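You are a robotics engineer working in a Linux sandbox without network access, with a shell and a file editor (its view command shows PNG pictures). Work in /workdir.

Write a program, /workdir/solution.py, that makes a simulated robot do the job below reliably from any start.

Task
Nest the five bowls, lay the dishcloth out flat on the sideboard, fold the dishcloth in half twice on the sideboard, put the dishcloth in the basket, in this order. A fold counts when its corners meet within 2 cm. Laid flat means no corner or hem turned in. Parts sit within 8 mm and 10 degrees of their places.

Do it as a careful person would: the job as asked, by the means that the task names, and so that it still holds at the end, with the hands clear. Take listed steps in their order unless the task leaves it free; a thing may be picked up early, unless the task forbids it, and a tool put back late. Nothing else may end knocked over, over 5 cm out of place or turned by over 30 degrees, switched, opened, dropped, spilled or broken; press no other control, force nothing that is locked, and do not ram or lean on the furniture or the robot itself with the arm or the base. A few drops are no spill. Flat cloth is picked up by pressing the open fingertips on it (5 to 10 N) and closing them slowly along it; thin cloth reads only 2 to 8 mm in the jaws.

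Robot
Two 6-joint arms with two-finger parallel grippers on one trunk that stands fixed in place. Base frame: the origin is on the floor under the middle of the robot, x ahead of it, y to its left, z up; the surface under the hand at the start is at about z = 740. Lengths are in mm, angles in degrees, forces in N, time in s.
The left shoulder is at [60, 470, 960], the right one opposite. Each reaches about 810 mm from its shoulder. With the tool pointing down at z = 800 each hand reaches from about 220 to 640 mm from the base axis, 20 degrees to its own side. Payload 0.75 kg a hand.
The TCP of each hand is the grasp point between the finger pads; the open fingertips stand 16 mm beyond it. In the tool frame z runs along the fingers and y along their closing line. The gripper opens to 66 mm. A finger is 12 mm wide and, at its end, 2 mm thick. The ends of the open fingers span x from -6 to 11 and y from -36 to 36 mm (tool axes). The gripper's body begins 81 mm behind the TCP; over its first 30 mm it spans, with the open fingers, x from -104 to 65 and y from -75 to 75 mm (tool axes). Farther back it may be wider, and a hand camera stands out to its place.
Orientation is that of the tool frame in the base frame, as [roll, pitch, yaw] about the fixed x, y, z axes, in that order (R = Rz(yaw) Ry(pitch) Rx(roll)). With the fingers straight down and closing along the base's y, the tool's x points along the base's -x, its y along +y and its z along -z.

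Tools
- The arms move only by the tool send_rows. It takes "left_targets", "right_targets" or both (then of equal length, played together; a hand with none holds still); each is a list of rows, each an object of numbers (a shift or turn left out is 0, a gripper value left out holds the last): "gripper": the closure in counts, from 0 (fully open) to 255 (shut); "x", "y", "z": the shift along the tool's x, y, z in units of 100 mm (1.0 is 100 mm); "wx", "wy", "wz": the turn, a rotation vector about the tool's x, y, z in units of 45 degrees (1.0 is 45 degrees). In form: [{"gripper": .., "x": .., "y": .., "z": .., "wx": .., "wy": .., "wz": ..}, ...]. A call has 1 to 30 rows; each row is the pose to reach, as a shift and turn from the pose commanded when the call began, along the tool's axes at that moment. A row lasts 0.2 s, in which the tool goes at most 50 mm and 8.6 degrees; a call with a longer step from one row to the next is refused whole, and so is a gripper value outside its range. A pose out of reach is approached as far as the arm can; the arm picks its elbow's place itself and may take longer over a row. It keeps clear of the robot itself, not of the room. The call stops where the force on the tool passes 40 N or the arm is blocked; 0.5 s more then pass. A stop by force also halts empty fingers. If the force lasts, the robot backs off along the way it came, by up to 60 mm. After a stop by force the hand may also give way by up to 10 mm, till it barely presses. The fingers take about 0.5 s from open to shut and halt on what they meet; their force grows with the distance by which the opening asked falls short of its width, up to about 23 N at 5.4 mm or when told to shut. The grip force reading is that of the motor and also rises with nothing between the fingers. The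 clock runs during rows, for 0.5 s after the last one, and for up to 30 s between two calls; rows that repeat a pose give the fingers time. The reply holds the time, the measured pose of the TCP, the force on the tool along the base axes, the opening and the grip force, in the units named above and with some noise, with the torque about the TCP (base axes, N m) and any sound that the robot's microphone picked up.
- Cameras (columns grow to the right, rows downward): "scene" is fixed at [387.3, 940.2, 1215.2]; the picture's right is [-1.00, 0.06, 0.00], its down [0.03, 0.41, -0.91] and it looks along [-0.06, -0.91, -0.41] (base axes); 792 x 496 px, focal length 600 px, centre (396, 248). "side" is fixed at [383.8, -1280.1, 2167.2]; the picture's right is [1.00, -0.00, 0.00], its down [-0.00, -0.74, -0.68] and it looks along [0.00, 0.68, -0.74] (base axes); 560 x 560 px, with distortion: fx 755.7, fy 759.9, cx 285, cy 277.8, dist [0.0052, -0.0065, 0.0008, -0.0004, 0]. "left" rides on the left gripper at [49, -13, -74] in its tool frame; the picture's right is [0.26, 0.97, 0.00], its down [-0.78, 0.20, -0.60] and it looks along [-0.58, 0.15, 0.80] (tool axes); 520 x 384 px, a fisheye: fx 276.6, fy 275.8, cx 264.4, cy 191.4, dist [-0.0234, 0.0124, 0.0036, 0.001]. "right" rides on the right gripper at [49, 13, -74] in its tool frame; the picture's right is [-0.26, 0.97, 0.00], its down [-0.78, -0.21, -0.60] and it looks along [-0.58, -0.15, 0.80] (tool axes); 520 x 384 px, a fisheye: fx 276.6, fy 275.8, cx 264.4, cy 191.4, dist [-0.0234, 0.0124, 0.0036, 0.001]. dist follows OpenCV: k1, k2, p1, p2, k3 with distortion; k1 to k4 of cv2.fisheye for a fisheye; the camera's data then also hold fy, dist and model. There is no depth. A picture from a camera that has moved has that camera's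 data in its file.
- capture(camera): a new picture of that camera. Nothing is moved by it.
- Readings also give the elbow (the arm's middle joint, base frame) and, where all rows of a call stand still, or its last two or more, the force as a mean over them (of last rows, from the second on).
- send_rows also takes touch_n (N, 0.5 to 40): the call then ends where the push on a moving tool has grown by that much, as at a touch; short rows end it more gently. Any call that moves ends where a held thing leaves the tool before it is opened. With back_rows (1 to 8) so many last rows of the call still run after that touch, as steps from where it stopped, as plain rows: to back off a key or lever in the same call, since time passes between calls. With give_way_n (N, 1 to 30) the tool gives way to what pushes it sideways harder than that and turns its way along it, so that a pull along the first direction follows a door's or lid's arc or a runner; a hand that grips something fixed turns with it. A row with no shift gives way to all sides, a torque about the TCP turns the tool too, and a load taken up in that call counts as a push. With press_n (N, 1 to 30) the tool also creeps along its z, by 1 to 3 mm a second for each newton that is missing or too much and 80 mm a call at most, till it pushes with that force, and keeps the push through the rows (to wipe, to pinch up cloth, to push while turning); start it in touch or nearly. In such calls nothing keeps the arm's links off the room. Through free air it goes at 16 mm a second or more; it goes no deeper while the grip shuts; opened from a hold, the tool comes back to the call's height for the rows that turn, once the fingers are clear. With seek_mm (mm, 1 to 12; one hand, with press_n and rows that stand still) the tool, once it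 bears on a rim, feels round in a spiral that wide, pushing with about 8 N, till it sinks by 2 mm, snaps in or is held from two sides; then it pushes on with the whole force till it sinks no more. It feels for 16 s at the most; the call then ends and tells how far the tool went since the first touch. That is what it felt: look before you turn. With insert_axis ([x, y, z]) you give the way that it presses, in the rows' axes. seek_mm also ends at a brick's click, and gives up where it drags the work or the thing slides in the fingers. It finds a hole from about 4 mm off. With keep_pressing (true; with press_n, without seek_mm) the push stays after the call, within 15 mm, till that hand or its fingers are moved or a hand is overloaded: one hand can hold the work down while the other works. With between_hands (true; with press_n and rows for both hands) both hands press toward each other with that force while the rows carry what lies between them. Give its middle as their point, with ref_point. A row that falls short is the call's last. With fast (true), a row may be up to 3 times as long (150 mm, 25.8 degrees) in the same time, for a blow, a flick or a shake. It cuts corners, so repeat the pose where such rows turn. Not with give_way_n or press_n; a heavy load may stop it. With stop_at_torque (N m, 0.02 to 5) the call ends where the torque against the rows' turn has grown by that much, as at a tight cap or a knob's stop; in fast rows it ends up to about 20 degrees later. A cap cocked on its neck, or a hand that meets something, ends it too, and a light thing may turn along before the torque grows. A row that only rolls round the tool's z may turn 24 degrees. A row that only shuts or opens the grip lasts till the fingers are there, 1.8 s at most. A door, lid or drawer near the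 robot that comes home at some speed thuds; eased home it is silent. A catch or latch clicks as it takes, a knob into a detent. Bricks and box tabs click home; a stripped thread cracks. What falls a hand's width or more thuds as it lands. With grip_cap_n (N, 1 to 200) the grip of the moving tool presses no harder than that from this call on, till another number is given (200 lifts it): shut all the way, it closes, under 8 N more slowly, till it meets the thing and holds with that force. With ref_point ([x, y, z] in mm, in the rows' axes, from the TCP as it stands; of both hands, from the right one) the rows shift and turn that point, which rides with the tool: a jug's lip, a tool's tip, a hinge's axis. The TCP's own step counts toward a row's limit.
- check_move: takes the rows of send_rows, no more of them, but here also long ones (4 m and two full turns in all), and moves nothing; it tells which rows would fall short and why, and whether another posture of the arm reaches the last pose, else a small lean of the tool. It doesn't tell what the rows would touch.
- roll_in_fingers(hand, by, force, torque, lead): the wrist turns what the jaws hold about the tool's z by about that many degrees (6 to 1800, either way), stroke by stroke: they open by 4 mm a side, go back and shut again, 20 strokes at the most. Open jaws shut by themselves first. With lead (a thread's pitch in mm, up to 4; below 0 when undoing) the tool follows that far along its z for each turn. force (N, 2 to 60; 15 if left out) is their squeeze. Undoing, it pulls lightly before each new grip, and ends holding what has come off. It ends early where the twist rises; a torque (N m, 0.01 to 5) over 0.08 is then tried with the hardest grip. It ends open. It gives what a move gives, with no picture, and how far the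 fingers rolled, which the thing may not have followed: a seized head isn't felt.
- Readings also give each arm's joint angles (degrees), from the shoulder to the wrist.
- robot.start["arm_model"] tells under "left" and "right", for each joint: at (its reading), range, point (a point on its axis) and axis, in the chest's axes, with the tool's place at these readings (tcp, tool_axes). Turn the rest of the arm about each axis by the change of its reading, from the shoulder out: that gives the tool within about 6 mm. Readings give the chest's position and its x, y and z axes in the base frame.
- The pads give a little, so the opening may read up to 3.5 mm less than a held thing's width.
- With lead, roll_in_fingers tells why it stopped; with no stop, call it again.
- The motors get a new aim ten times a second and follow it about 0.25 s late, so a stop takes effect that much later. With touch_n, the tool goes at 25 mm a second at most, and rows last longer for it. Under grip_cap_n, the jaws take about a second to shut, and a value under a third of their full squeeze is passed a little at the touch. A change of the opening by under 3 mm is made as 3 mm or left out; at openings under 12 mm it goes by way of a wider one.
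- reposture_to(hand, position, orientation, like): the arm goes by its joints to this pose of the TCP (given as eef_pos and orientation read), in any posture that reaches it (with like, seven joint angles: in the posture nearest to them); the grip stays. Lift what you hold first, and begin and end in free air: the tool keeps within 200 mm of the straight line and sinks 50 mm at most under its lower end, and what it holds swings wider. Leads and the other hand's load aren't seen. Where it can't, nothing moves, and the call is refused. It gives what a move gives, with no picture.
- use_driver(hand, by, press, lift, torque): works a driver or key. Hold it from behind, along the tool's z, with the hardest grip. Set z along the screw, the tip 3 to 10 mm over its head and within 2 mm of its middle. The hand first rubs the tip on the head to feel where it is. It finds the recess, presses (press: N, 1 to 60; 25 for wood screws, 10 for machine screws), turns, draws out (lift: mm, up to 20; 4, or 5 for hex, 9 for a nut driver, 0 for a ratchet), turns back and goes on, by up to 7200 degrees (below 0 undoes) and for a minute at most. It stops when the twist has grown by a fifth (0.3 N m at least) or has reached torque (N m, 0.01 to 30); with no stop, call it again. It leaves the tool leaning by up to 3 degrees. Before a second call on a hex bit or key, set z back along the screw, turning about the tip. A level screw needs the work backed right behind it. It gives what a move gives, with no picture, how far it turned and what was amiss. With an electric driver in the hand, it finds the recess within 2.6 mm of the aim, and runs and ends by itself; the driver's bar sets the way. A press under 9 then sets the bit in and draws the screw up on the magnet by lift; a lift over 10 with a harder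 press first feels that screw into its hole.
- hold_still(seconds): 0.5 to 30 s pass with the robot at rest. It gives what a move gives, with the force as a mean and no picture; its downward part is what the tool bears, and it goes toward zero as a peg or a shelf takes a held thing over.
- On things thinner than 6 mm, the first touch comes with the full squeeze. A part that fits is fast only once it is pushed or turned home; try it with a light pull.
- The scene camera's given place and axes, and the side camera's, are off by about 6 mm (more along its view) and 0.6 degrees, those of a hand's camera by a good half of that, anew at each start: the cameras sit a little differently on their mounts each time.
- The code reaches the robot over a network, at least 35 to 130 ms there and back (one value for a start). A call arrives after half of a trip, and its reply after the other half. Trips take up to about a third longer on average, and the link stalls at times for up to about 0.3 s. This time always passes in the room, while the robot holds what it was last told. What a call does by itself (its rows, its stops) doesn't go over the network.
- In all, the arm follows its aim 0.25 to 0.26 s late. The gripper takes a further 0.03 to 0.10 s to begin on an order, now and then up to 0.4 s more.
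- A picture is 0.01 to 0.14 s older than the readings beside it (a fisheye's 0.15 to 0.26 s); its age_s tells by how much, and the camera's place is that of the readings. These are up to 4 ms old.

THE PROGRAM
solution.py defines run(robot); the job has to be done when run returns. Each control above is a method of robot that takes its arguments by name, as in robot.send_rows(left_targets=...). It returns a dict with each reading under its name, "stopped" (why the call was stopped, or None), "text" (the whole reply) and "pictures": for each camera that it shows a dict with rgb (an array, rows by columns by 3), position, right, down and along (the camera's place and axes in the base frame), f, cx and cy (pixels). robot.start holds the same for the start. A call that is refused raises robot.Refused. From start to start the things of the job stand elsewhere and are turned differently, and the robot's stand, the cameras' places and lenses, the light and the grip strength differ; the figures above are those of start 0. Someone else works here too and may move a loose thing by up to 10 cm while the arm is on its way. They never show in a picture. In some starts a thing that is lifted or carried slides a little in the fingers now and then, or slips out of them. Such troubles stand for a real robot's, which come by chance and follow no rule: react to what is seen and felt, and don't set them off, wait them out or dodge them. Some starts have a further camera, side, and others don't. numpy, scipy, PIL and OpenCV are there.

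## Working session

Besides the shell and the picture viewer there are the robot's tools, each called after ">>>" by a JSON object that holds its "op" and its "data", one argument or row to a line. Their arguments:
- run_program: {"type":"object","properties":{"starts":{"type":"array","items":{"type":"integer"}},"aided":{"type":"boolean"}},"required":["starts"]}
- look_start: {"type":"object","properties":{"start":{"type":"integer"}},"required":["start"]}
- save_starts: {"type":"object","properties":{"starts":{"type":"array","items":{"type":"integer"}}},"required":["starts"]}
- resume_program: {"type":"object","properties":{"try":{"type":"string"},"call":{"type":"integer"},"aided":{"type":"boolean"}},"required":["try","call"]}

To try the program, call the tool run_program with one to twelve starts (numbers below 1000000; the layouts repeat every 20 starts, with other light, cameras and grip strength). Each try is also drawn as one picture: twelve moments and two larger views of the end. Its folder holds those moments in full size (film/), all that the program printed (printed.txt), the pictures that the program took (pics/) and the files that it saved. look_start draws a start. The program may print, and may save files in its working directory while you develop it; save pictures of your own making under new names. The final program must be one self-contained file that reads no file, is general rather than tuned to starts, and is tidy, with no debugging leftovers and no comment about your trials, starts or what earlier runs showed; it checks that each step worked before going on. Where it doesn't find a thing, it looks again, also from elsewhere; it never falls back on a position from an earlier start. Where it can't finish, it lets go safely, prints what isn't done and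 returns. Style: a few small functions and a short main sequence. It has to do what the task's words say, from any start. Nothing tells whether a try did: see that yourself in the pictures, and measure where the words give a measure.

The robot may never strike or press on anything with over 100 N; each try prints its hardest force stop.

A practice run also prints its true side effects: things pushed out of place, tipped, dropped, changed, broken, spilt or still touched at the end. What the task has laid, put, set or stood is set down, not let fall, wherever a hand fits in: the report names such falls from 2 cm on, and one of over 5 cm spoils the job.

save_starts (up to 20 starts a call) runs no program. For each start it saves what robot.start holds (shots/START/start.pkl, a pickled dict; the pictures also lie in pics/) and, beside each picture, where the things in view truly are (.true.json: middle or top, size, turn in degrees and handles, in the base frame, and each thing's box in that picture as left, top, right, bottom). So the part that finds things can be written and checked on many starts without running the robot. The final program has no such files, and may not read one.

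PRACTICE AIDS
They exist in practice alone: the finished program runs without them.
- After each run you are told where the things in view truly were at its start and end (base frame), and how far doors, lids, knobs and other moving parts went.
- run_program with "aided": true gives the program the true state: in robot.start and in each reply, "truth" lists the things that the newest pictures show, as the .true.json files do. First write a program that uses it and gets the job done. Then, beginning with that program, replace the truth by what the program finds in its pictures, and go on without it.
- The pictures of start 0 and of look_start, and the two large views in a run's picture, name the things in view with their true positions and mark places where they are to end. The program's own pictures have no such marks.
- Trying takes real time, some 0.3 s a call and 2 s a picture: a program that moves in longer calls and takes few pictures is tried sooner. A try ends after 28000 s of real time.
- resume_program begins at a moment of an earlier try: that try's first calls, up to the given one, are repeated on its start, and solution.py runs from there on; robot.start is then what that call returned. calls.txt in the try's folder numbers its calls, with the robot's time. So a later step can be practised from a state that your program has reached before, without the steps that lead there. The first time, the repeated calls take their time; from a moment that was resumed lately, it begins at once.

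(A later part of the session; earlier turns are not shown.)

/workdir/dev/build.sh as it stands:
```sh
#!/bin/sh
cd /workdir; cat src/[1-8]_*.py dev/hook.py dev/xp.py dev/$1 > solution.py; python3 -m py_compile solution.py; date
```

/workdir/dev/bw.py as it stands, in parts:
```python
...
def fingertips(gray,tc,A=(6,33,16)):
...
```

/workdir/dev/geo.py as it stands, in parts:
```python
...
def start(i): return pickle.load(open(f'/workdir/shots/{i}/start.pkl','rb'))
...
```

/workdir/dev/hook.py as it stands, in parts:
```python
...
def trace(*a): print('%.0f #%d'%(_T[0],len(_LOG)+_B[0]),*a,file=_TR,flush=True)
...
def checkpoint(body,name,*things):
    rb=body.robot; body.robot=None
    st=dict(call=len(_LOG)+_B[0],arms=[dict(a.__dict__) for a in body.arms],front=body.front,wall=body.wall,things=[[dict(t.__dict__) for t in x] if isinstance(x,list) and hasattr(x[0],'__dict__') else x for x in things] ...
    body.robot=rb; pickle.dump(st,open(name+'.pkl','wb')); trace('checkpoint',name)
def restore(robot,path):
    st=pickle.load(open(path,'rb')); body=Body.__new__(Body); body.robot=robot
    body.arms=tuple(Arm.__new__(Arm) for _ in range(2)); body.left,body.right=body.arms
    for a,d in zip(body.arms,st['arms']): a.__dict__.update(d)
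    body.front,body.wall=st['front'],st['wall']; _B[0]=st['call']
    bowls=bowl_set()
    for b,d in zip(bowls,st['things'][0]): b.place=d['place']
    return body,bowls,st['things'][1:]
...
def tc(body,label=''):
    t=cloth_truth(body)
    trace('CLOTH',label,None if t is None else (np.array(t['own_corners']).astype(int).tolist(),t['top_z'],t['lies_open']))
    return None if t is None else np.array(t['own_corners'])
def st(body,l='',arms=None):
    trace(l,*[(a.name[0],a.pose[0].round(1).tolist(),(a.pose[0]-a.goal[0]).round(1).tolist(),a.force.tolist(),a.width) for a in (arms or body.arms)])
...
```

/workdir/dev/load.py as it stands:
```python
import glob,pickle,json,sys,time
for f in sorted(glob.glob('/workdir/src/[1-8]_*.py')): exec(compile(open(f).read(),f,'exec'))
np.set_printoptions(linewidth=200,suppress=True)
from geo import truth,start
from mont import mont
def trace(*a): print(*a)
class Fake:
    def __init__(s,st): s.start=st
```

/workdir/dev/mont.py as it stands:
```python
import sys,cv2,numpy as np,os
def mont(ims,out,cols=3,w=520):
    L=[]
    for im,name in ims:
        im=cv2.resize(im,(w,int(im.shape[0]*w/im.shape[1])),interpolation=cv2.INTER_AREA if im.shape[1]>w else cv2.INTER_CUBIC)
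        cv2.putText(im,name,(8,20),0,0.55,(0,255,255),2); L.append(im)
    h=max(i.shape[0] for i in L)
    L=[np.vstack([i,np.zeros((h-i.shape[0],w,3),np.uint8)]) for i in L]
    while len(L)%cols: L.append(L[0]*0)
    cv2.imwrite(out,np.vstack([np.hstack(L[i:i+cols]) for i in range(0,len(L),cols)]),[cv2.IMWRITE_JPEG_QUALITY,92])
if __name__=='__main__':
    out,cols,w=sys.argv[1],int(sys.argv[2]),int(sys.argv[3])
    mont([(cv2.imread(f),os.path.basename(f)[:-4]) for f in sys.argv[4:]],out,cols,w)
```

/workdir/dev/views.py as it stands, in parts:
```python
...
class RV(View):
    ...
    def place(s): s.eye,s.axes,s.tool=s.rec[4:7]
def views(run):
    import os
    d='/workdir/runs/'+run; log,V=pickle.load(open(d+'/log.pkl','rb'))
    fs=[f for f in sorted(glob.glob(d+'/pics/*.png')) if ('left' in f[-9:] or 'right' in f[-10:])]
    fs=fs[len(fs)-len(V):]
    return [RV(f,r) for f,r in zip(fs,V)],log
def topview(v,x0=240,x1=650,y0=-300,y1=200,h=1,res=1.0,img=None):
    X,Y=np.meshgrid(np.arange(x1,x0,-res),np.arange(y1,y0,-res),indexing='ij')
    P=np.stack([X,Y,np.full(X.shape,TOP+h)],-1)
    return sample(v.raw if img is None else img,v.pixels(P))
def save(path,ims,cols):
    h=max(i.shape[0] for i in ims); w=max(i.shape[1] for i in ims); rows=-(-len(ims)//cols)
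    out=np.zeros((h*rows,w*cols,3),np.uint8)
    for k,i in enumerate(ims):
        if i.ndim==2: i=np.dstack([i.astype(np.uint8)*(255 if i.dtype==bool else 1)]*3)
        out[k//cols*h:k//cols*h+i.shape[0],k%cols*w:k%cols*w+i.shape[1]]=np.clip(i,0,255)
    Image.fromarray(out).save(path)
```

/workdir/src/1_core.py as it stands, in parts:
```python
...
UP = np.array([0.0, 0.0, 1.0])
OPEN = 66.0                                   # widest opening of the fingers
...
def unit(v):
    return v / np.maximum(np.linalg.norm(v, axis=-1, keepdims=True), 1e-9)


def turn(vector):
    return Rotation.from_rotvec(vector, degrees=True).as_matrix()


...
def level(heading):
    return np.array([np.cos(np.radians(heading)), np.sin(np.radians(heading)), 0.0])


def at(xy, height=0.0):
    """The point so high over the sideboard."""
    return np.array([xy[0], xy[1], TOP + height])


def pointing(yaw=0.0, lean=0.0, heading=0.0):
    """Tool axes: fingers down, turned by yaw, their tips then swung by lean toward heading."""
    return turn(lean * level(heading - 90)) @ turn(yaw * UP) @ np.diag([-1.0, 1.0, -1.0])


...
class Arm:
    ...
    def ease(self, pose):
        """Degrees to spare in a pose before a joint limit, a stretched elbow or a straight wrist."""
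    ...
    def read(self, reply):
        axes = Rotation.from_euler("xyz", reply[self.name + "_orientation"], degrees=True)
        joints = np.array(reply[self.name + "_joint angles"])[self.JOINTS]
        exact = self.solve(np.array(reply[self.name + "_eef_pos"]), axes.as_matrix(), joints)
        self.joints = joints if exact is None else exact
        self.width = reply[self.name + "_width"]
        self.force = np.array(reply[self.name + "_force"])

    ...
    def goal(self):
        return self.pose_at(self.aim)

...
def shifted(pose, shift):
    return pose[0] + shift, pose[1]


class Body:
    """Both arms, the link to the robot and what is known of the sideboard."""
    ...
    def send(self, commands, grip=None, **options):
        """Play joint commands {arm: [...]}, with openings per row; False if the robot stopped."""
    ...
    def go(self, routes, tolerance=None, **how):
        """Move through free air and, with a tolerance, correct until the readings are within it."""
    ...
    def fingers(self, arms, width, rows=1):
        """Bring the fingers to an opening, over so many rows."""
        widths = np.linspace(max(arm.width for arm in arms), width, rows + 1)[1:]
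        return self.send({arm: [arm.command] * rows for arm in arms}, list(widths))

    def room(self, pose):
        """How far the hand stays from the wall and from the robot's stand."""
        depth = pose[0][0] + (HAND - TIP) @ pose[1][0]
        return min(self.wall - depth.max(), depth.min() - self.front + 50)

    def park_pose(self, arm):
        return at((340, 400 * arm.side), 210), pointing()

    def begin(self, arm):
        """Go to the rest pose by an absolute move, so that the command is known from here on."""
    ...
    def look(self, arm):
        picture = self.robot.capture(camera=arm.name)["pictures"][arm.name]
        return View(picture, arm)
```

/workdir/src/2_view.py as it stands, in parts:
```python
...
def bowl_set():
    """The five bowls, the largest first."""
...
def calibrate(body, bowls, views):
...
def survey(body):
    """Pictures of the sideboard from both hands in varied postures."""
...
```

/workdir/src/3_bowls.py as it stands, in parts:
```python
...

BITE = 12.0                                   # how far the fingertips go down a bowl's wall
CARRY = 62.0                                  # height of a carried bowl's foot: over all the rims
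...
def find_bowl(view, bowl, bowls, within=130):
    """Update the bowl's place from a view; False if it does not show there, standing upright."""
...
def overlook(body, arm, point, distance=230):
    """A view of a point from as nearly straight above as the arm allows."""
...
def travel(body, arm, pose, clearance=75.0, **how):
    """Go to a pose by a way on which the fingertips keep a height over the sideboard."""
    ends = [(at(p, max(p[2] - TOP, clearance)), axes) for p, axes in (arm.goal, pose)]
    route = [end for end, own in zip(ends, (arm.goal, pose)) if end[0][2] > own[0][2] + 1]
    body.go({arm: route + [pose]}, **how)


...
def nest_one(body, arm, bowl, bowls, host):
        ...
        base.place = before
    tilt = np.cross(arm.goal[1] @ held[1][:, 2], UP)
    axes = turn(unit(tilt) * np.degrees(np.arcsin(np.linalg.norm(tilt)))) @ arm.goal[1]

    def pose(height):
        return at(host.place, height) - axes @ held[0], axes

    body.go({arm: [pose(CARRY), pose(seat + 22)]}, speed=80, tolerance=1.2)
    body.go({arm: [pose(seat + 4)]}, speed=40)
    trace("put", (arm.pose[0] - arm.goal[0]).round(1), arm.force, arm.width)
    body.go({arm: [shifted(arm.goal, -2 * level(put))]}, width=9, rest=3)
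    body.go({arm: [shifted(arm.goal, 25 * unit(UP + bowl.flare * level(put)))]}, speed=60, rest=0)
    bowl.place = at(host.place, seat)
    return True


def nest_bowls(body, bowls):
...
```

```bash
cd /workdir && cat runs/010_start0/trace.txt | cut -c1-220; python3 dev/mont.py v/a.png 4 400 $(ls runs/010_start0/pics/*.png | tail -12)
```

```text
0 #151 CLOTH before 20 ([[259, 150, 744], [269, -208, 741], [540, -208, 754], [528, 140, 741]], 754.0, 1.0)
218 #157 touch ('l', [524.7, 136.5, 745.8], [-0.4, -0.6, 4.1], [-7.6, 5.0, 7.6], 19.9) ('r', [538.3, -198.8, 746.7], [1.2, 2.3, 5.1], [-7.2, -3.6, 8.3], 19.9)
218 #157 CLOTH pressed ([[259, 150, 744], [269, -208, 741], [544, -205, 747], [529, 140, 741]], 750.0, 1.0)
221 #160 shut ('l', [523.3, 132.4, 746.1], [4.7, 1.7, 4.4], [8.5, -2.6, 4.0], 2.5) ('r', [535.5, -193.5, 747.1], [4.8, 1.2, 5.4], [5.3, 1.8, -0.3], 2.1)
221 #160 CLOTH shut ([[270, 146, 743], [287, -213, 741], [536, -193, 747], [522, 129, 741]], 752.0, 0.98)
222 #161 up ('l', [517.8, 132.2, 771.3], [-0.9, 1.5, -5.4], [1.8, -1.2, -4.8], 2.5) ('r', [529.2, -194.2, 771.4], [-1.5, 0.5, -5.2], [2.7, 0.5, -4.2], 2.1)
222 #161 CLOTH up ([[267, 147, 744], [287, -213, 741], [530, -194, 771], [516, 129, 766]], 777.0, 0.98)
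227 #166 CLOTH released ([[267, 147, 743], [286, -212, 741], [545, -204, 752], [531, 138, 741]], 753.0, 1.0)
234 #172 touch ('l', [524.3, 134.5, 745.8], [1.4, -0.5, 4.1], [-0.5, 0.4, 7.0], 0.0) ('r', [537.1, -199.0, 747.1], [2.2, -0.1, 5.5], [-4.1, -3.0, 7.9], 0.0)
237 #173 CLOTH before 26 ([[267, 147, 743], [286, -212, 741], [548, -206, 741], [537, 142, 741]], 750.0, 1.0)
249 #183 touch ('l', [536.0, 134.6, 745.8], [4.1, -2.3, 10.2], [-7.8, 4.6, 8.8], 26.0) ('r', [547.1, -196.1, 747.1], [4.2, 0.8, 8.4], [-7.1, -4.1, 7.9], 26.0)
249 #183 CLOTH pressed ([[267, 147, 744], [286, -212, 741], [551, -204, 741], [539, 141, 741]], 750.0, 1.0)
252 #186 shut ('l', [531.5, 128.7, 746.0], [8.0, 0.2, 10.4], [7.6, -2.8, 2.1], 1.9) ('r', [541.2, -188.0, 747.3], [6.7, 0.4, 8.6], [6.0, 2.7, -0.1], 0.0)
252 #186 CLOTH shut ([[271, 149, 744], [286, -210, 741], [540, -191, 741], [529, 127, 741]], 753.0, 1.0)
254 #187 up ('l', [524.6, 129.4, 773.9], [1.2, 1.0, -2.8], [4.5, -2.7, -3.8], 1.9) ('r', [533.5, -189.0, 773.6], [-0.9, -0.5, -3.1], [-0.5, -0.1, -3.7], 0.0)
254 #187 CLOTH up ([[271, 149, 744], [286, -210, 741], [555, -203, 742], [521, 128, 768]], 780.0, 1.0)
258 #192 CLOTH released ([[271, 149, 744], [286, -210, 741], [555, -203, 742], [533, 139, 741]], 752.0, 1.0)
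270 #202 touch ('l', [532.4, 133.9, 745.5], [0.5, -3.1, 6.9], [-7.8, 5.4, 7.2], 0.0) ('r', [543.9, -196.4, 746.8], [0.9, 0.6, 5.1], [-5.0, -2.6, 8.5], 0.0)
272 #203 CLOTH before 16 ([[271, 149, 744], [286, -210, 741], [555, -203, 742], [539, 146, 741]], 747.0, 1.0)
285 #214 touch ('l', [540.8, 141.9, 745.5], [3.3, -2.6, 6.8], [-8.4, 5.0, 7.4], 16.1) ('r', [555.0, -198.2, 747.1], [1.6, -0.7, 5.4], [-3.0, -0.8, 6.6], 16.1)
285 #214 CLOTH pressed ([[271, 149, 744], [286, -210, 741], [559, -200, 746], [544, 146, 741]], 749.0, 1.0)
288 #217 shut ('l', [539.7, 139.4, 745.8], [7.2, -0.1, 7.2], [3.2, -0.3, 3.7], 0.0) ('r', [551.6, -192.5, 746.8], [3.1, 0.0, 5.1], [8.7, 4.4, 1.0], 2.3)
288 #217 CLOTH shut ([[277, 149, 744], [291, -210, 741], [553, -192, 745], [547, 143, 741]], 751.0, 1.0)
289 #218 up ('l', [532.5, 140.1, 772.6], [-0.0, 0.6, -4.1], [6.0, -3.3, -3.5], 0.0) ('r', [547.5, -193.0, 773.7], [-1.0, -0.5, -3.0], [3.5, 1.5, -3.7], 2.1)
289 #218 CLOTH up ([[277, 149, 743], [291, -210, 741], [549, -192, 772], [551, 143, 741]], 772.0, 1.0)
293 #223 CLOTH released ([[277, 149, 743], [291, -210, 741], [560, -202, 754], [551, 144, 741]], 754.0, 1.0)
303 #231 touch ('l', [536.0, 140.0, 745.6], [2.0, -0.9, 6.9], [-6.6, 3.5, 7.9], 0.0) ('r', [550.0, -194.4, 746.9], [0.1, -0.5, 5.2], [-6.5, -3.5, 9.2], 0.0)
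```

View /workdir/v/a.png

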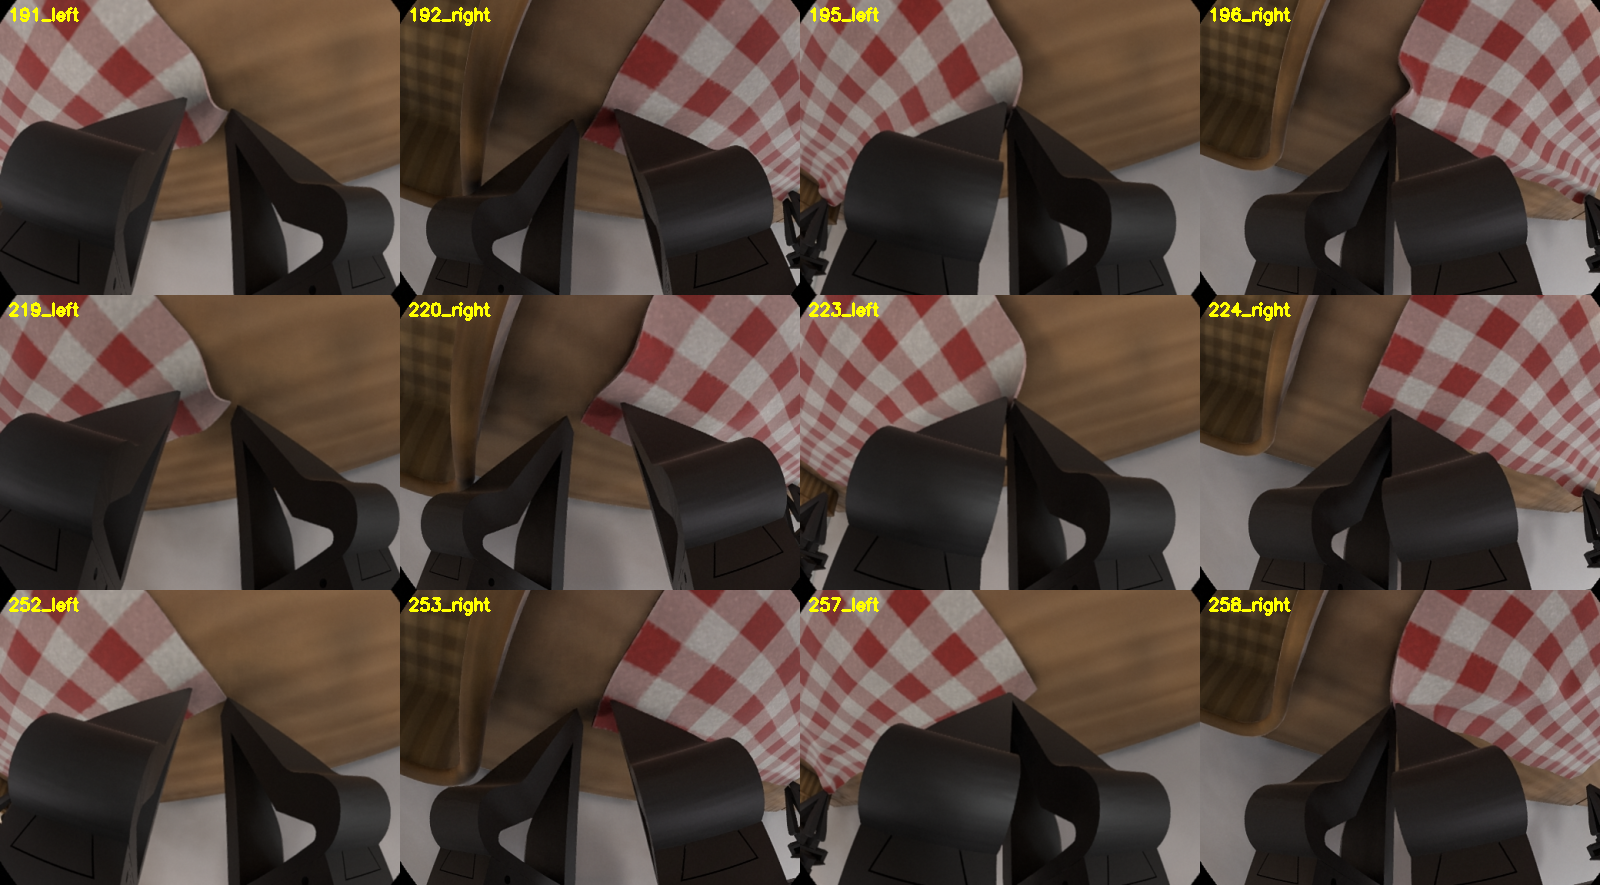

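```bash
cd /workdir/dev; python3 -c "
import pickle,numpy as np
np.set_printoptions(precision=2,suppress=True,linewidth=200)
D=pickle.load(open('../runs/010_start0/cmd.pkl','rb'))
for name in ('left','right'):
    lag=np.array([c-j for _,n,c,a,j,f,m,J in D if n==name])
    tau=np.array([np.degrees(J[:3]).T@f/1000+(J[3:]/3).T@m for _,n,c,a,j,f,m,J in D if n==name])
    for k in range(6):
        A=np.c_[lag[:,k],np.ones(len(lag))]; x=np.linalg.lstsq(A,tau[:,k],rcond=None)[0]
        print(name,k,x,'res',(tau[:,k]-A@x).std().round(3),'lag range',lag[:,k].min().round(2),lag[:,k].max().round(2))
"
```

```text
left 0 [-2.37  0.07] res 0.319 lag range -0.23 0.49
left 1 [-1.14 -1.79] res 1.073 lag range -3.18 0.18
left 2 [-2.95 -0.66] res 1.117 lag range -1.04 0.63
left 3 [-0.2  -0.01] res 0.113 lag range -0.53 0.38
left 4 [-1.88 -0.06] res 0.825 lag range -0.86 0.33
left 5 [ 0.02 -0.02] res 0.026 lag range -0.38 0.83
right 0 [-1.05  0.01] res 0.306 lag range -0.25 0.4
right 1 [-1.19 -1.55] res 1.014 lag range -2.88 0.43
right 2 [-2.96 -1.13] res 0.958 lag range -1.05 0.51
right 3 [-0.03 -0.01] res 0.081 lag range -0.32 0.41
right 4 [-1.04  0.16] res 0.828 lag range -0.71 0.52
right 5 [-0.03 -0.01] res 0.027 lag range -0.37 0.46
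```

```bash
cd /workdir/dev; python3 -c "
from load import *
b=Body(Fake(start(0))); b.front,b.wall=251,642
R=b.right
print(R.range.T)
for p in ((355,132),(340,132),(330,125),(320,110)):
  print(p)
  for yaw in (0,15,30,45):
    print('  ',yaw,[(lean,round(R.ease((at(p,3),pointing(yaw,lean,yaw)))),round(b.room((at(p,3),pointing(yaw,lean,yaw))))) for lean in (15,20,25,30,35,40)])
"
```

```text
[[-175. -104.    2. -175. -105. -175.]
 [ 175.   70.  178.  175.  126.  175.]]
(355, 132)
   0 [(15, -90, 60), (20, -90, 42), (25, -90, 25), (30, -90, 9), (35, -90, -6), (40, -90, -19)]
   15 [(15, -90, 53), (20, -90, 36), (25, -90, 19), (30, -90, 4), (35, -7, -10), (40, -4, -24)]
   30 [(15, -90, 53), (20, -90, 37), (25, -6, 23), (30, 0, 9), (35, 2, -4), (40, 4, -16)]
   45 [(15, -90, 56), (20, -9, 47), (25, 0, 35), (30, 4, 23), (35, 7, 13), (40, 8, 3)]
(340, 132)
   0 [(15, -90, 45), (20, -90, 27), (25, -90, 10), (30, -90, -6), (35, -90, -21), (40, -90, -34)]
   15 [(15, -90, 38), (20, -90, 21), (25, -90, 4), (30, -9, -11), (35, -5, -25), (40, -3, -39)]
   30 [(15, -90, 38), (20, -90, 22), (25, -3, 8), (30, 1, -6), (35, 4, -19), (40, 5, -31)]
   45 [(15, -90, 41), (20, -4, 32), (25, 2, 20), (30, 6, 8), (35, 8, -2), (40, 10, -12)]
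(330, 125)
   0 [(15, -90, 35), (20, -90, 17), (25, -90, 0), (30, -90, -16), (35, -90, -31), (40, -90, -44)]
   15 [(15, -90, 28), (20, -90, 11), (25, -7, -6), (30, -3, -21), (35, -1, -35), (40, 0, -49)]
   30 [(15, -90, 28), (20, -4, 12), (25, 1, -2), (30, 4, -16), (35, 6, -29), (40, 7, -41)]
   45 [(15, -10, 31), (20, 1, 22), (25, 5, 10), (30, 8, -2), (35, 10, -12), (40, 11, -22)]
(320, 110)
   0 [(15, -90, 25), (20, -90, 7), (25, -12, -10), (30, -7, -26), (35, -6, -41), (40, -6, -54)]
   15 [(15, -8, 18), (20, -2, 1), (25, 1, -16), (30, 3, -31), (35, 4, -45), (40, 5, -59)]
   30 [(15, -1, 18), (20, 4, 2), (25, 7, -12), (30, 9, -26), (35, 10, -39), (40, 11, -51)]
   45 [(15, 2, 21), (20, 6, 12), (25, 10, 0), (30, 12, -12), (35, 14, -22), (40, 10, -32)]
```

```bash
cd /workdir
python3 - <<'E'
s=open('src/3_bowls.py').read()
s=s.replace("BITE = 12.0 ","BITE = 11.0 ")
s=s.replace("""        return at(host.place, height) - axes @ held[0], axes""","""        return at((host.place + base.place) / 2, height) - axes @ held[0], axes""")
s=s.replace("pose(seat + 4)]}, speed=40)","pose(seat + 5)]}, speed=40)").replace("-2 * level(put))]}, width=9, rest=3)","-2 * level(put))]}, width=8, rest=3)")
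s+='''
def slide_nest(body, bowls, y):
    """Push the nest along the sideboard to y, cradled between the open fingertips."""
    arm, base = body.left, bowls[0]

    def cradle(foot_y, height):
        return at((base.place[0], foot_y - 44), height), pointing(90, 24, 90)

    travel(body, arm, cradle(base.place[1] - 22, 75), width=OPEN)
    body.go({arm: [cradle(base.place[1] - 16, 18)]}, speed=70, tolerance=2)
    body.look(arm)
    body.go({arm: [cradle(y, 18)]}, speed=40, rest=2)
    trace(arm.force, (arm.pose[0] - arm.goal[0]).round(1))
    body.look(arm)
    body.go({arm: [cradle(y - 20, 22), cradle(y - 25, 80)]}, speed=70)
    for bowl in bowls:
        bowl.place = np.array([base.place[0], y, bowl.place[2]])
'''
open('src/3_bowls.py','w').write(s)
E
cat > dev/m1.py <<'E'
def main(robot):
    body=Body(robot); bowls=bowl_set()
    for arm in body.arms: body.begin(arm)
    calibrate(body,bowls,survey(body))
    trace([a.offset.round(1) for a in body.arms],round(body.front,1),round(body.wall,1))
    checkpoint(body,'cal',bowls)
    nest_bowls(body,bowls)
    checkpoint(body,'nested',bowls)
    slide_nest(body,bowls,320)
    view=overlook(body,body.left,at(bowls[0].place,50),190)
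    for b in bowls: trace('slid',b.name,find_bowl(view,b,bowls),b.place.round(1))
    checkpoint(body,'slid',bowls)
E
sh dev/build.sh m1.py
```

```text
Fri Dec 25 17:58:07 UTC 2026
```

>>> {"op": "run_program", "data": {
  "starts": [18,14,5],
  "aided": true
}}

```text
start 18: the program ran to its end; ended at 187 s after 127 calls; force stops 0; side effects: none; picture: runs/011_start18/film.png
truly, at the start (base frame, mm): blue prep bowl middle [361.0, 168.0, 765.0], turned -100.0 degrees; green prep bowl middle [542.0, 362.0, 763.0], turned -95.0 degrees; yellow prep bowl middle [396.0, 384.0, 761.0], turned -90.0 degrees; orange prep bowl middle [585.0, 124.0, 759.0], turned -90.0 degrees; red prep bowl middle [557.0, 233.0, 757.0], turned -62.0 degrees; dishcloth middle [417.0, -27.0, 753.0], its own corners [[337.0, 77.0, 741.0], [332.0, -116.0, 741.0], [520.0, -131.0, 751.0], [513.0, 61.0, 741.0]], 40% lying open; sideboard top [448.0, -30.0, 740.0], turned 90.0 degrees; cloth basket top [440.0, -355.0, 744.0], turned -90.0 degrees; basket middle [440.0, -355.0, 762.0], turned -90.0 degrees
truly, at the end (base frame, mm): blue prep bowl middle [361.0, 317.0, 765.0], turned -99.0 degrees; green prep bowl middle [361.0, 319.0, 767.0], turned -89.0 degrees; yellow prep bowl middle [359.0, 320.0, 769.0], turned -88.0 degrees; orange prep bowl middle [357.0, 318.0, 771.0], turned -164.0 degrees; red prep bowl middle [358.0, 317.0, 773.0], turned -56.0 degrees; dishcloth middle [417.0, -27.0, 753.0], its own corners [[337.0, 77.0, 741.0], [332.0, -116.0, 741.0], [520.0, -131.0, 751.0], [513.0, 61.0, 741.0]], 40% lying open; sideboard top [448.0, -30.0, 740.0], turned 90.0 degrees; cloth basket top [440.0, -355.0, 744.0], turned -90.0 degrees;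 basket middle [440.0, -355.0, 762.0], turned -90.0 degrees

start 14: the program ran to its end; ended at 174 s after 122 calls; force stops 0; side effects: none; picture: runs/011_start14/film.png
truly, at the start (base frame, mm): blue prep bowl middle [333.0, 201.0, 765.0], turned -99.0 degrees; green prep bowl middle [572.0, 353.0, 763.0], turned -90.0 degrees; yellow prep bowl middle [464.0, 382.0, 761.0], turned -90.0 degrees; orange prep bowl middle [504.0, 166.0, 759.0], turned -80.0 degrees; red prep bowl middle [545.0, 249.0, 757.0], turned -77.0 degrees; dishcloth middle [417.0, -28.0, 753.0], its own corners [[337.0, 77.0, 741.0], [332.0, -116.0, 741.0], [520.0, -131.0, 751.0], [513.0, 60.0, 741.0]], 40% lying open; sideboard top [448.0, -30.0, 740.0], turned 90.0 degrees; cloth basket top [440.0, -355.0, 744.0], turned -90.0 degrees; basket middle [440.0, -355.0, 762.0], turned -90.0 degrees
truly, at the end (base frame, mm): blue prep bowl middle [333.0, 317.0, 765.0], turned -100.0 degrees; green prep bowl middle [335.0, 319.0, 767.0], turned -41.0 degrees; yellow prep bowl middle [335.0, 319.0, 769.0], turned -83.0 degrees; orange prep bowl middle [333.0, 315.0, 771.0], turned -103.0 degrees; red prep bowl middle [333.0, 319.0, 773.0], turned -49.0 degrees; dishcloth middle [417.0, -28.0, 753.0], its own corners [[337.0, 77.0, 741.0], [332.0, -116.0, 741.0], [520.0, -131.0, 751.0], [513.0, 60.0, 741.0]], 40% lying open; sideboard top [448.0, -30.0, 740.0], turned 90.0 degrees; cloth basket top [440.0, -355.0, 744.0], turned -90.0 degrees; basket middle [440.0, -355.0, 762.0], turned -90.0 degrees

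start 5: the program ran to its end; ended at 183 s after 132 calls; force stops 0; side effects: none; picture: runs/011_start5/film.png
truly, at the start (base frame, mm): blue prep bowl middle [349.0, 220.0, 765.0], turned -79.0 degrees; green prep bowl middle [564.0, 354.0, 763.0], turned -88.0 degrees; yellow prep bowl middle [439.0, 371.0, 761.0], turned -97.0 degrees; orange prep bowl middle [465.0, 185.0, 759.0], turned -82.0 degrees; red prep bowl middle [554.0, 176.0, 757.0], turned -100.0 degrees; dishcloth middle [417.0, -27.0, 753.0], its own corners [[337.0, 77.0, 741.0], [332.0, -116.0, 741.0], [520.0, -131.0, 751.0], [513.0, 61.0, 741.0]], 40% lying open; sideboard top [448.0, -30.0, 740.0], turned 90.0 degrees; cloth basket top [440.0, -355.0, 744.0], turned -90.0 degrees
truly, at the end (base frame, mm): blue prep bowl middle [349.0, 319.0, 765.0], turned -78.0 degrees; green prep bowl middle [350.0, 321.0, 767.0], turned -74.0 degrees; yellow prep bowl middle [350.0, 323.0, 769.0], turned -99.0 degrees; orange prep bowl middle [350.0, 323.0, 771.0], turned -75.0 degrees; red prep bowl middle [348.0, 320.0, 773.0], turned -155.0 degrees; dishcloth middle [417.0, -27.0, 753.0], its own corners [[337.0, 77.0, 741.0], [332.0, -116.0, 741.0], [520.0, -131.0, 751.0], [513.0, 61.0, 741.0]], 40% lying open; sideboard top [448.0, -30.0, 740.0], turned 90.0 degrees; cloth basket top [440.0, -355.0, 744.0], turned -90.0 degrees; basket middle [440.0, -355.0, 762.0], turned -90.0 degrees
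```

```bash
cd /workdir && python3 -c "
from PIL import Image
a=Image.open('runs/011_start18/film.png'); b=Image.open('start0/pics/000_scene.png')
o=Image.new('RGB',(1280,900)); o.paste(a.crop((0,600,1280,1000)),(0,0)); o.paste(b,(0,400)); o.save('v/a.png')"; tail -8 runs/011_start18/trace.txt; cat shots/0/pics/*scene*.true.json | python3 -c "import json,sys; d=json.load(sys.stdin); print(d.keys()); [print(t) for t in d['things'] if 'bowl' not in t['name'] or 'green' in t['name']]"
```

```text
166 #116 checkpoint nested
181 #123 [ 4.8 -6.5 -4.4] [ 0.  -2.   2.1]
187 #127 slid blue True [358.7 318.9 740. ]
187 #127 slid green True [358.3 322.1 743.9]
187 #127 slid yellow True [356.  322.8 747.8]
187 #127 slid orange True [354.4 321.2 751.7]
187 #127 slid red True [355.3 320.2 755.5]
187 #127 checkpoint slid
dict_keys(['time_s', 'things'])
{'name': 'green prep bowl', 'centre': [542.0, 370.0, 763.0], 'size': [96.0, 95.0, 47.0], 'yaw': -90.0, 'tilt': 0, 'foot_top_z': [740.0, 787.0], 'box': [180, 370, 267, 450]}
{'name': 'dishcloth', 'centre': [417.0, -28.0, 753.0], 'corners': [[337.0, 77.0, 741.0], [332.0, -116.0, 741.0], [520.0, -131.0, 751.0], [513.0, 60.0, 741.0]], 'top_z': 788.0, 'own_corners': [[337.0, 77.0, 741.0], [332.0, -116.0, 741.0], [520.0, -131.0, 751.0], [513.0, 60.0, 741.0]], 'lies_open': 0.4, 'box': [283, 239, 395, 301]}
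{'name': 'sideboard', 'top': [448.0, -30.0, 740.0], 'size': [928.0, 384.0], 'yaw': 90.0}
{'name': 'cloth basket', 'top': [440.0, -355.0, 744.0], 'size': [204.0, 254.0], 'yaw': -90.0}
{'name': 'basket', 'centre': [440.0, -355.0, 762.0], 'size': [220.0, 270.0, 45.0], 'yaw': -90.0, 'tilt': 0, 'foot_top_z': [740.0, 785.0], 'box': [268, 176, 398, 228]}
```

View /workdir/v/a.png

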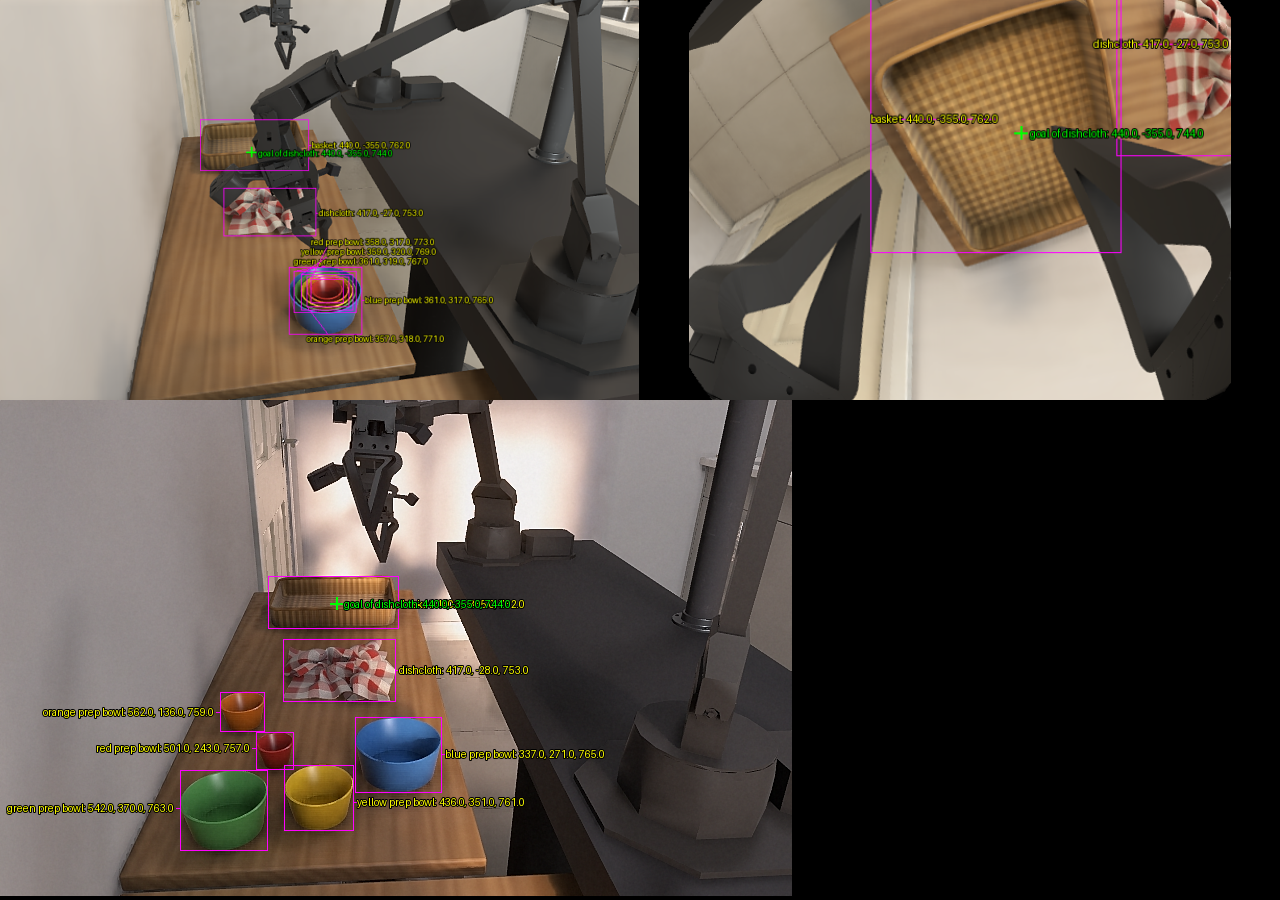

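```bash
cd /workdir
cat > dev/xp.py <<'E'
def hold(point,yaw,lean,roll=0):
    return point+UP*6.5*abs(np.sin(np.radians(lean))),pointing(yaw,lean,yaw)@turn([roll,0,0])
def route(*ws): return {a:[w[a] for w in ws] for a in ws[0]}
def bearing(v): return np.degrees(np.arctan2(v[1],v[0]))
def xtouch(body,P,force=7,top=3.0):
    arms=list(P); depth={a:top for a in arms}
    for k in range(8):
        body.go({a:[shifted(P[a],depth[a]*UP)] for a in arms},speed=30,rest=2)
        soft=[a for a in arms if a.force[2]<force]
        if not soft: break
        for a in soft: depth[a]-=3
    st(body,'touch',arms); return {a:a.pose[0][2]-P[a][0][2] for a in arms}
def xclose(body,arms,width):
    ws=list(np.arange(width-3,11,-3))+[0]*5
    jig=np.array([0,0,0,0,0,.02])
    body.send({a:[a.command+jig*(k%2) for k in range(len(ws)-1)]+[a.command] for a in arms},ws)
def xpinch(body,P,width=30,look=False,top=3.0):
    arms=list(P)
    for a in arms: travel(body,a,shifted(P[a],70*UP),width=width)
    body.go({a:[shifted(P[a],20*UP)] for a in arms},speed=80,tolerance=1.2)
    dz=xtouch(body,P,8,top)
    if look: [body.look(a) for a in arms]
    xclose(body,arms,width); st(body,'shut',arms)
    if look: [body.look(a) for a in arms]
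    tc(body,'shut')
    return dz
def xview(body,c=(400,-20),d=400):
    L,R=body.arms
    travel(body,L,body.park_pose(L))
    overlook(body,R,at(c),d); return tc(body,'view')
def xflat(body):
    L,R=arms=body.arms
    body.look(L); T=tc(body)
    if T is None: T=xview(body)
    C={L:at(T[3]),R:at(T[2])}
    P={a:hold(C[a]-level(45*a.side)*12,-45*a.side,22) for a in arms}
    xpinch(body,P)
    Y=5
    def both(x,h,w=161,yaw=-45,lean=20): return {a:hold(at((x,Y+a.side*w),h),yaw*a.side,lean) for a in arms}
    body.go({a:[shifted(P[a],40*UP)] for a in arms},speed=60)
    body.go(route(both(450,290,150),both(300,280)),speed=110,rest=6); tc(body,'hang')
    body.go(route(both(305,255),both(415,140),both(520,28),both(545,12)),speed=80); st(body,'laid'); tc(body,'laid')
    body.fingers(arms,22)
    body.go(route(both(545,40)),speed=60); T=tc(body,'released'); body.fingers(arms,0)
    P=both(549,0,165,lean=15)
    body.go({a:[shifted(P[a],20*UP)] for a in arms},speed=60); xtouch(body,P,6)
    body.go({a:[shifted(P[a],60*UP)] for a in arms},speed=60); tc(body,'pressed')
    xview(body,(420,0),430)
def xfold1(body,endyaw=125,endlean=15,inset=22,iron=24):
    L,R=arms=body.arms
    C=tc(body)
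    far={L:C[3],R:C[2]}
    P={a:hold(at(far[a])-level(45*a.side)*12,-45*a.side,22) for a in arms}
    xpinch(body,P)
    d=inset*.707
    def both(s,h,yaw,lean,w=162):
        mid=(C[0]+C[1])/2; along=unit((C[0]-C[1])*[1,1,0]); out=np.cross(along,UP)
        return {a:hold(at(mid+out*s+along*a.side*w,h),-yaw*a.side+bearing(out),lean) for a in arms}
    C=tc(body)
    body.go({a:[shifted(P[a],25*UP-[5,0,0])] for a in arms},speed=60); C=tc(body,'up')
    body.go(route(both(215,85,55,22)),speed=80); C=tc(body,'rise')
    body.go(route(both(150,140,75,20)),speed=80); C=tc(body,'apex')
    body.go(route(both(85,105,100,18),both(50,55,endyaw,endlean)),speed=80); body.look(L); body.look(R); C=tc(body,'near')
    P=both(d,0,endyaw,endlean,180-d)
    body.go({a:[shifted(P[a],20*UP)] for a in arms},speed=50,tolerance=1.5)
    dz=xtouch(body,P,6,top=6); tc(body,'down')
    body.go({a:[shifted(P[a],(dz[a]+4)*UP)] for a in arms},speed=30)
    body.fingers(arms,14); tc(body,'open'); body.look(L); body.look(R)
    P=both(d-iron*.707,0,endyaw,endlean,180-d+iron*.707)
    body.go({a:[shifted(P[a],(dz[a]+3)*UP)] for a in arms},speed=30); st(body,'ironed'); tc(body,'ironed')
    body.go({a:[shifted(P[a],70*UP)] for a in arms},speed=60); body.fingers(arms,50); body.look(L); body.look(R)
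    xview(body,(350,0),400)
E
cat > dev/m8.py <<'E'
def main(robot):
    body,bowls,_=restore(robot,'/workdir/runs/011_start18/slid.pkl')
    xflat(body); checkpoint(body,'flat',bowls)
    xfold1(body); checkpoint(body,'fold1',bowls)
E
sh dev/build.sh m8.py
```

```text
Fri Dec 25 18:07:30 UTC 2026
```

>>> {"op": "resume_program", "data": {
  "try": "011_start18",
  "call": 127,
  "aided": true
}}

```text
start 18: the program ran to its end; ended at 330 s after 73 calls; force stops 0; side effects: none; picture: runs/012_start18/film.png
truly, at the start (base frame, mm): blue prep bowl middle [361.0, 168.0, 765.0], turned -100.0 degrees; green prep bowl middle [542.0, 362.0, 763.0], turned -95.0 degrees; yellow prep bowl middle [396.0, 384.0, 761.0], turned -90.0 degrees; orange prep bowl middle [585.0, 124.0, 759.0], turned -90.0 degrees; red prep bowl middle [557.0, 233.0, 757.0], turned -62.0 degrees; dishcloth middle [417.0, -27.0, 753.0], its own corners [[337.0, 77.0, 741.0], [332.0, -116.0, 741.0], [520.0, -131.0, 751.0], [513.0, 61.0, 741.0]], 40% lying open; sideboard top [448.0, -30.0, 740.0], turned 90.0 degrees; cloth basket top [440.0, -355.0, 744.0], turned -90.0 degrees; basket middle [440.0, -355.0, 762.0], turned -90.0 degrees
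truly, at the end (base frame, mm): blue prep bowl middle [361.0, 317.0, 765.0], turned -99.0 degrees; green prep bowl middle [361.0, 319.0, 767.0], turned -89.0 degrees; yellow prep bowl middle [359.0, 320.0, 769.0], turned -88.0 degrees; orange prep bowl middle [357.0, 318.0, 771.0], turned -164.0 degrees; red prep bowl middle [358.0, 317.0, 773.0], turned -56.0 degrees; dishcloth middle [367.0, 51.0, 743.0], its own corners [[268.0, 218.0, 743.0], [342.0, -132.0, 741.0], [332.0, -132.0, 747.0], [286.0, 208.0, 755.0]], 51% lying open; sideboard top [448.0, -30.0, 740.0], turned 90.0 degrees; cloth basket top [440.0, -355.0, 744.0], turned -90.0 degrees; basket middle [440.0, -355.0, 762.0], turned -90.0 degrees
```

```bash
cd /workdir && cat runs/012_start18/trace.txt | cut -c1-220; python3 dev/mont.py v/a.png 4 400 $(ls runs/012_start18/pics/*.png | tail -8)
```

```text
0 #128 CLOTH  ([[337, 77, 741], [332, -116, 741], [520, -131, 751], [513, 61, 741]], 788.0, 0.4)
208 #142 touch ('l', [509.0, 45.8, 745.8], [4.5, -6.7, 15.4], [-6.1, 5.7, 8.3], 29.9) ('r', [518.1, -119.4, 746.1], [6.6, 3.1, 12.6], [-6.1, -5.1, 10.9], 30.0)
221 #143 shut ('l', [511.2, 43.3, 745.8], [6.7, -9.2, 15.4], [-1.1, 0.1, 8.5], 2.6) ('r', [519.5, -117.2, 745.9], [7.9, 5.3, 12.4], [-4.0, -3.1, 11.1], 1.7)
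221 #143 CLOTH shut ([[336, 78, 741], [335, -121, 741], [518, -122, 752], [510, 43, 741]], 790.0, 0.44)
229 #145 CLOTH hang ([[270, 197, 772], [282, -157, 762], [298, -161, 1035], [300, 165, 1027]], 1042.0, 0.16)
234 #146 laid ('l', [546.7, 163.1, 760.4], [1.7, -2.9, 6.2], [-8.7, 4.1, 1.7], 2.5) ('r', [546.4, -155.6, 757.0], [1.4, 0.4, 2.8], [-8.2, -3.5, 1.8], 1.7)
234 #146 CLOTH laid ([[291, 198, 741], [289, -161, 741], [545, -160, 763], [546, 163, 756]], 771.0, 1.0)
237 #148 CLOTH released ([[291, 198, 741], [289, -161, 741], [559, -165, 753], [558, 179, 741]], 753.0, 1.0)
247 #156 touch ('l', [555.8, 166.9, 744.8], [6.8, -3.2, 12.2], [-7.0, 2.8, 6.6], 0.0) ('r', [553.4, -158.6, 745.6], [4.4, 1.4, 10.0], [-4.4, -2.6, 8.2], 0.0)
249 #157 CLOTH pressed ([[291, 198, 741], [289, -161, 741], [562, -166, 747], [566, 183, 741]], 749.0, 1.0)
256 #160 CLOTH view ([[291, 198, 741], [289, -161, 741], [562, -166, 747], [566, 183, 741]], 749.0, 1.0)
256 #160 checkpoint flat
256 #160 CLOTH  ([[291, 198, 741], [289, -161, 741], [562, -166, 747], [566, 183, 741]], 749.0, 1.0)
274 #172 touch ('l', [562.3, 170.8, 745.4], [4.8, -3.7, 11.9], [-6.0, 4.1, 9.1], 30.0) ('r', [558.9, -151.7, 746.2], [5.4, 5.8, 12.7], [-3.1, -3.2, 9.4], 30.0)
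292 #173 shut ('l', [563.7, 167.2, 745.2], [6.2, -7.3, 11.7], [-2.8, 0.0, 10.8], 3.4) ('r', [559.3, -148.9, 746.1], [5.8, 8.6, 12.7], [0.4, 0.8, 8.9], 1.6)
292 #173 CLOTH shut ([[305, 195, 741], [310, -164, 741], [551, -159, 754], [563, 167, 741]], 757.0, 1.0)
292 #173 CLOTH  ([[305, 195, 741], [310, -164, 741], [551, -159, 754], [563, 167, 741]], 757.0, 1.0)
294 #174 CLOTH up ([[304, 195, 741], [310, -164, 741], [539, -166, 772], [550, 172, 761]], 775.0, 0.95)
295 #175 CLOTH rise ([[294, 198, 741], [320, -158, 741], [517, -154, 831], [519, 179, 823]], 835.0, 0.83)
297 #176 CLOTH apex ([[287, 211, 741], [337, -144, 741], [466, -142, 891], [446, 191, 880]], 892.0, 0.58)
300 #179 CLOTH near ([[275, 217, 741], [345, -134, 741], [391, -127, 810], [344, 201, 795]], 810.0, 0.53)
312 #188 touch ('l', [292.4, 203.9, 745.3], [-0.7, -1.9, 3.6], [-2.9, 2.5, 9.4], 1.8) ('r', [361.0, -113.5, 747.1], [3.6, 3.2, 8.4], [-3.6, -2.4, 8.6], 1.4)
312 #188 CLOTH down ([[267, 219, 742], [342, -132, 741], [367, -122, 756], [295, 205, 742]], 761.0, 0.5)
314 #190 CLOTH open ([[268, 218, 742], [342, -132, 741], [349, -119, 771], [299, 201, 753]], 771.0, 0.51)
316 #193 ironed ('l', [275.4, 216.0, 750.8], [2.3, -3.1, 2.5], [5.0, -4.0, -3.7], 13.8) ('r', [345.3, -137.6, 749.6], [1.2, -0.9, -0.5], [4.9, 5.6, -3.7], 13.6)
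316 #193 CLOTH ironed ([[268, 218, 742], [342, -132, 741], [332, -132, 745], [279, 212, 752]], 761.0, 0.51)
330 #200 CLOTH view ([[268, 218, 743], [342, -132, 741], [332, -132, 747], [286, 208, 755]], 761.0, 0.51)
330 #200 checkpoint fold1
```

View /workdir/v/a.png

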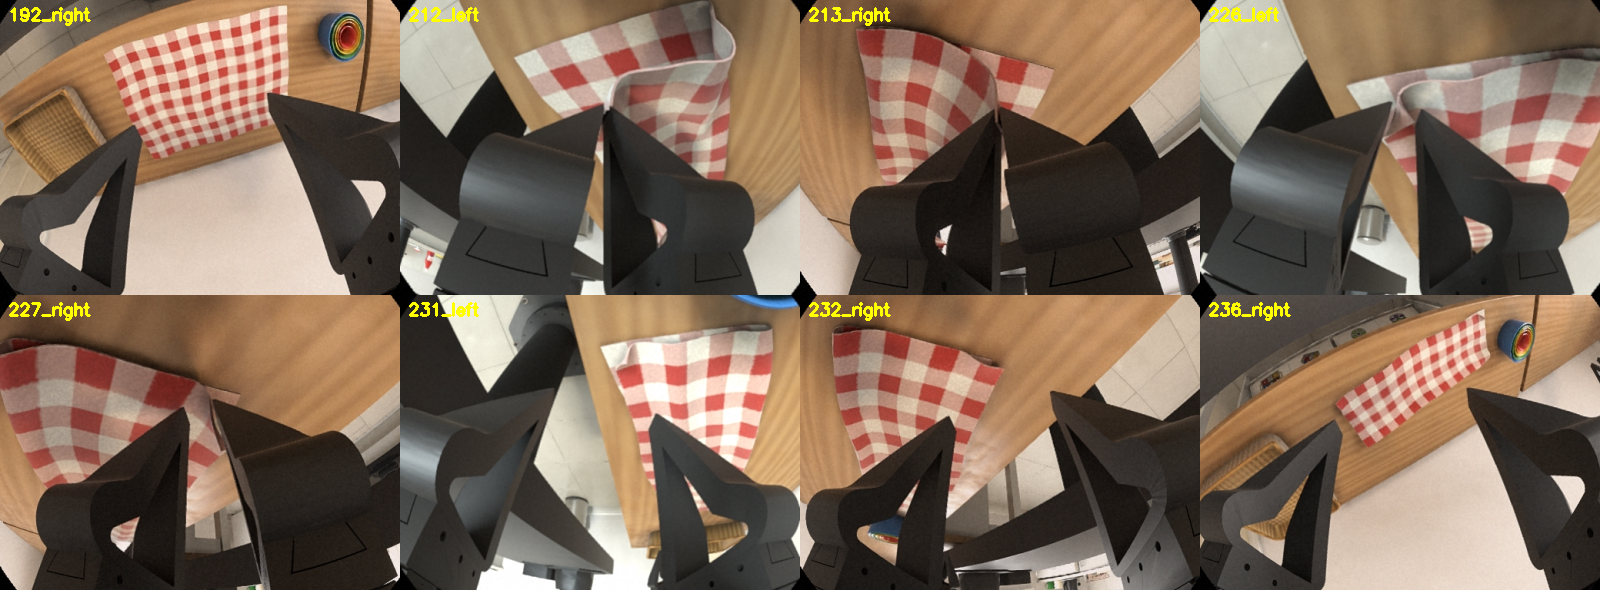

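```bash
cd /workdir/dev; python3 -c "
from views import *
V,log=views('012_start18')
z=lambda v,x,y: cv2.resize(v.raw[y:y+160,x:x+220],None,fx=3,fy=3,interpolation=cv2.INTER_CUBIC)
save('../v/a.png',[z(V[-7],140,20),z(V[-5],170,50),z(V[-3],240,10),topview(V[-1],240,520,-170,270,res=0.66)],2)
"
```

```text
(no output)
```

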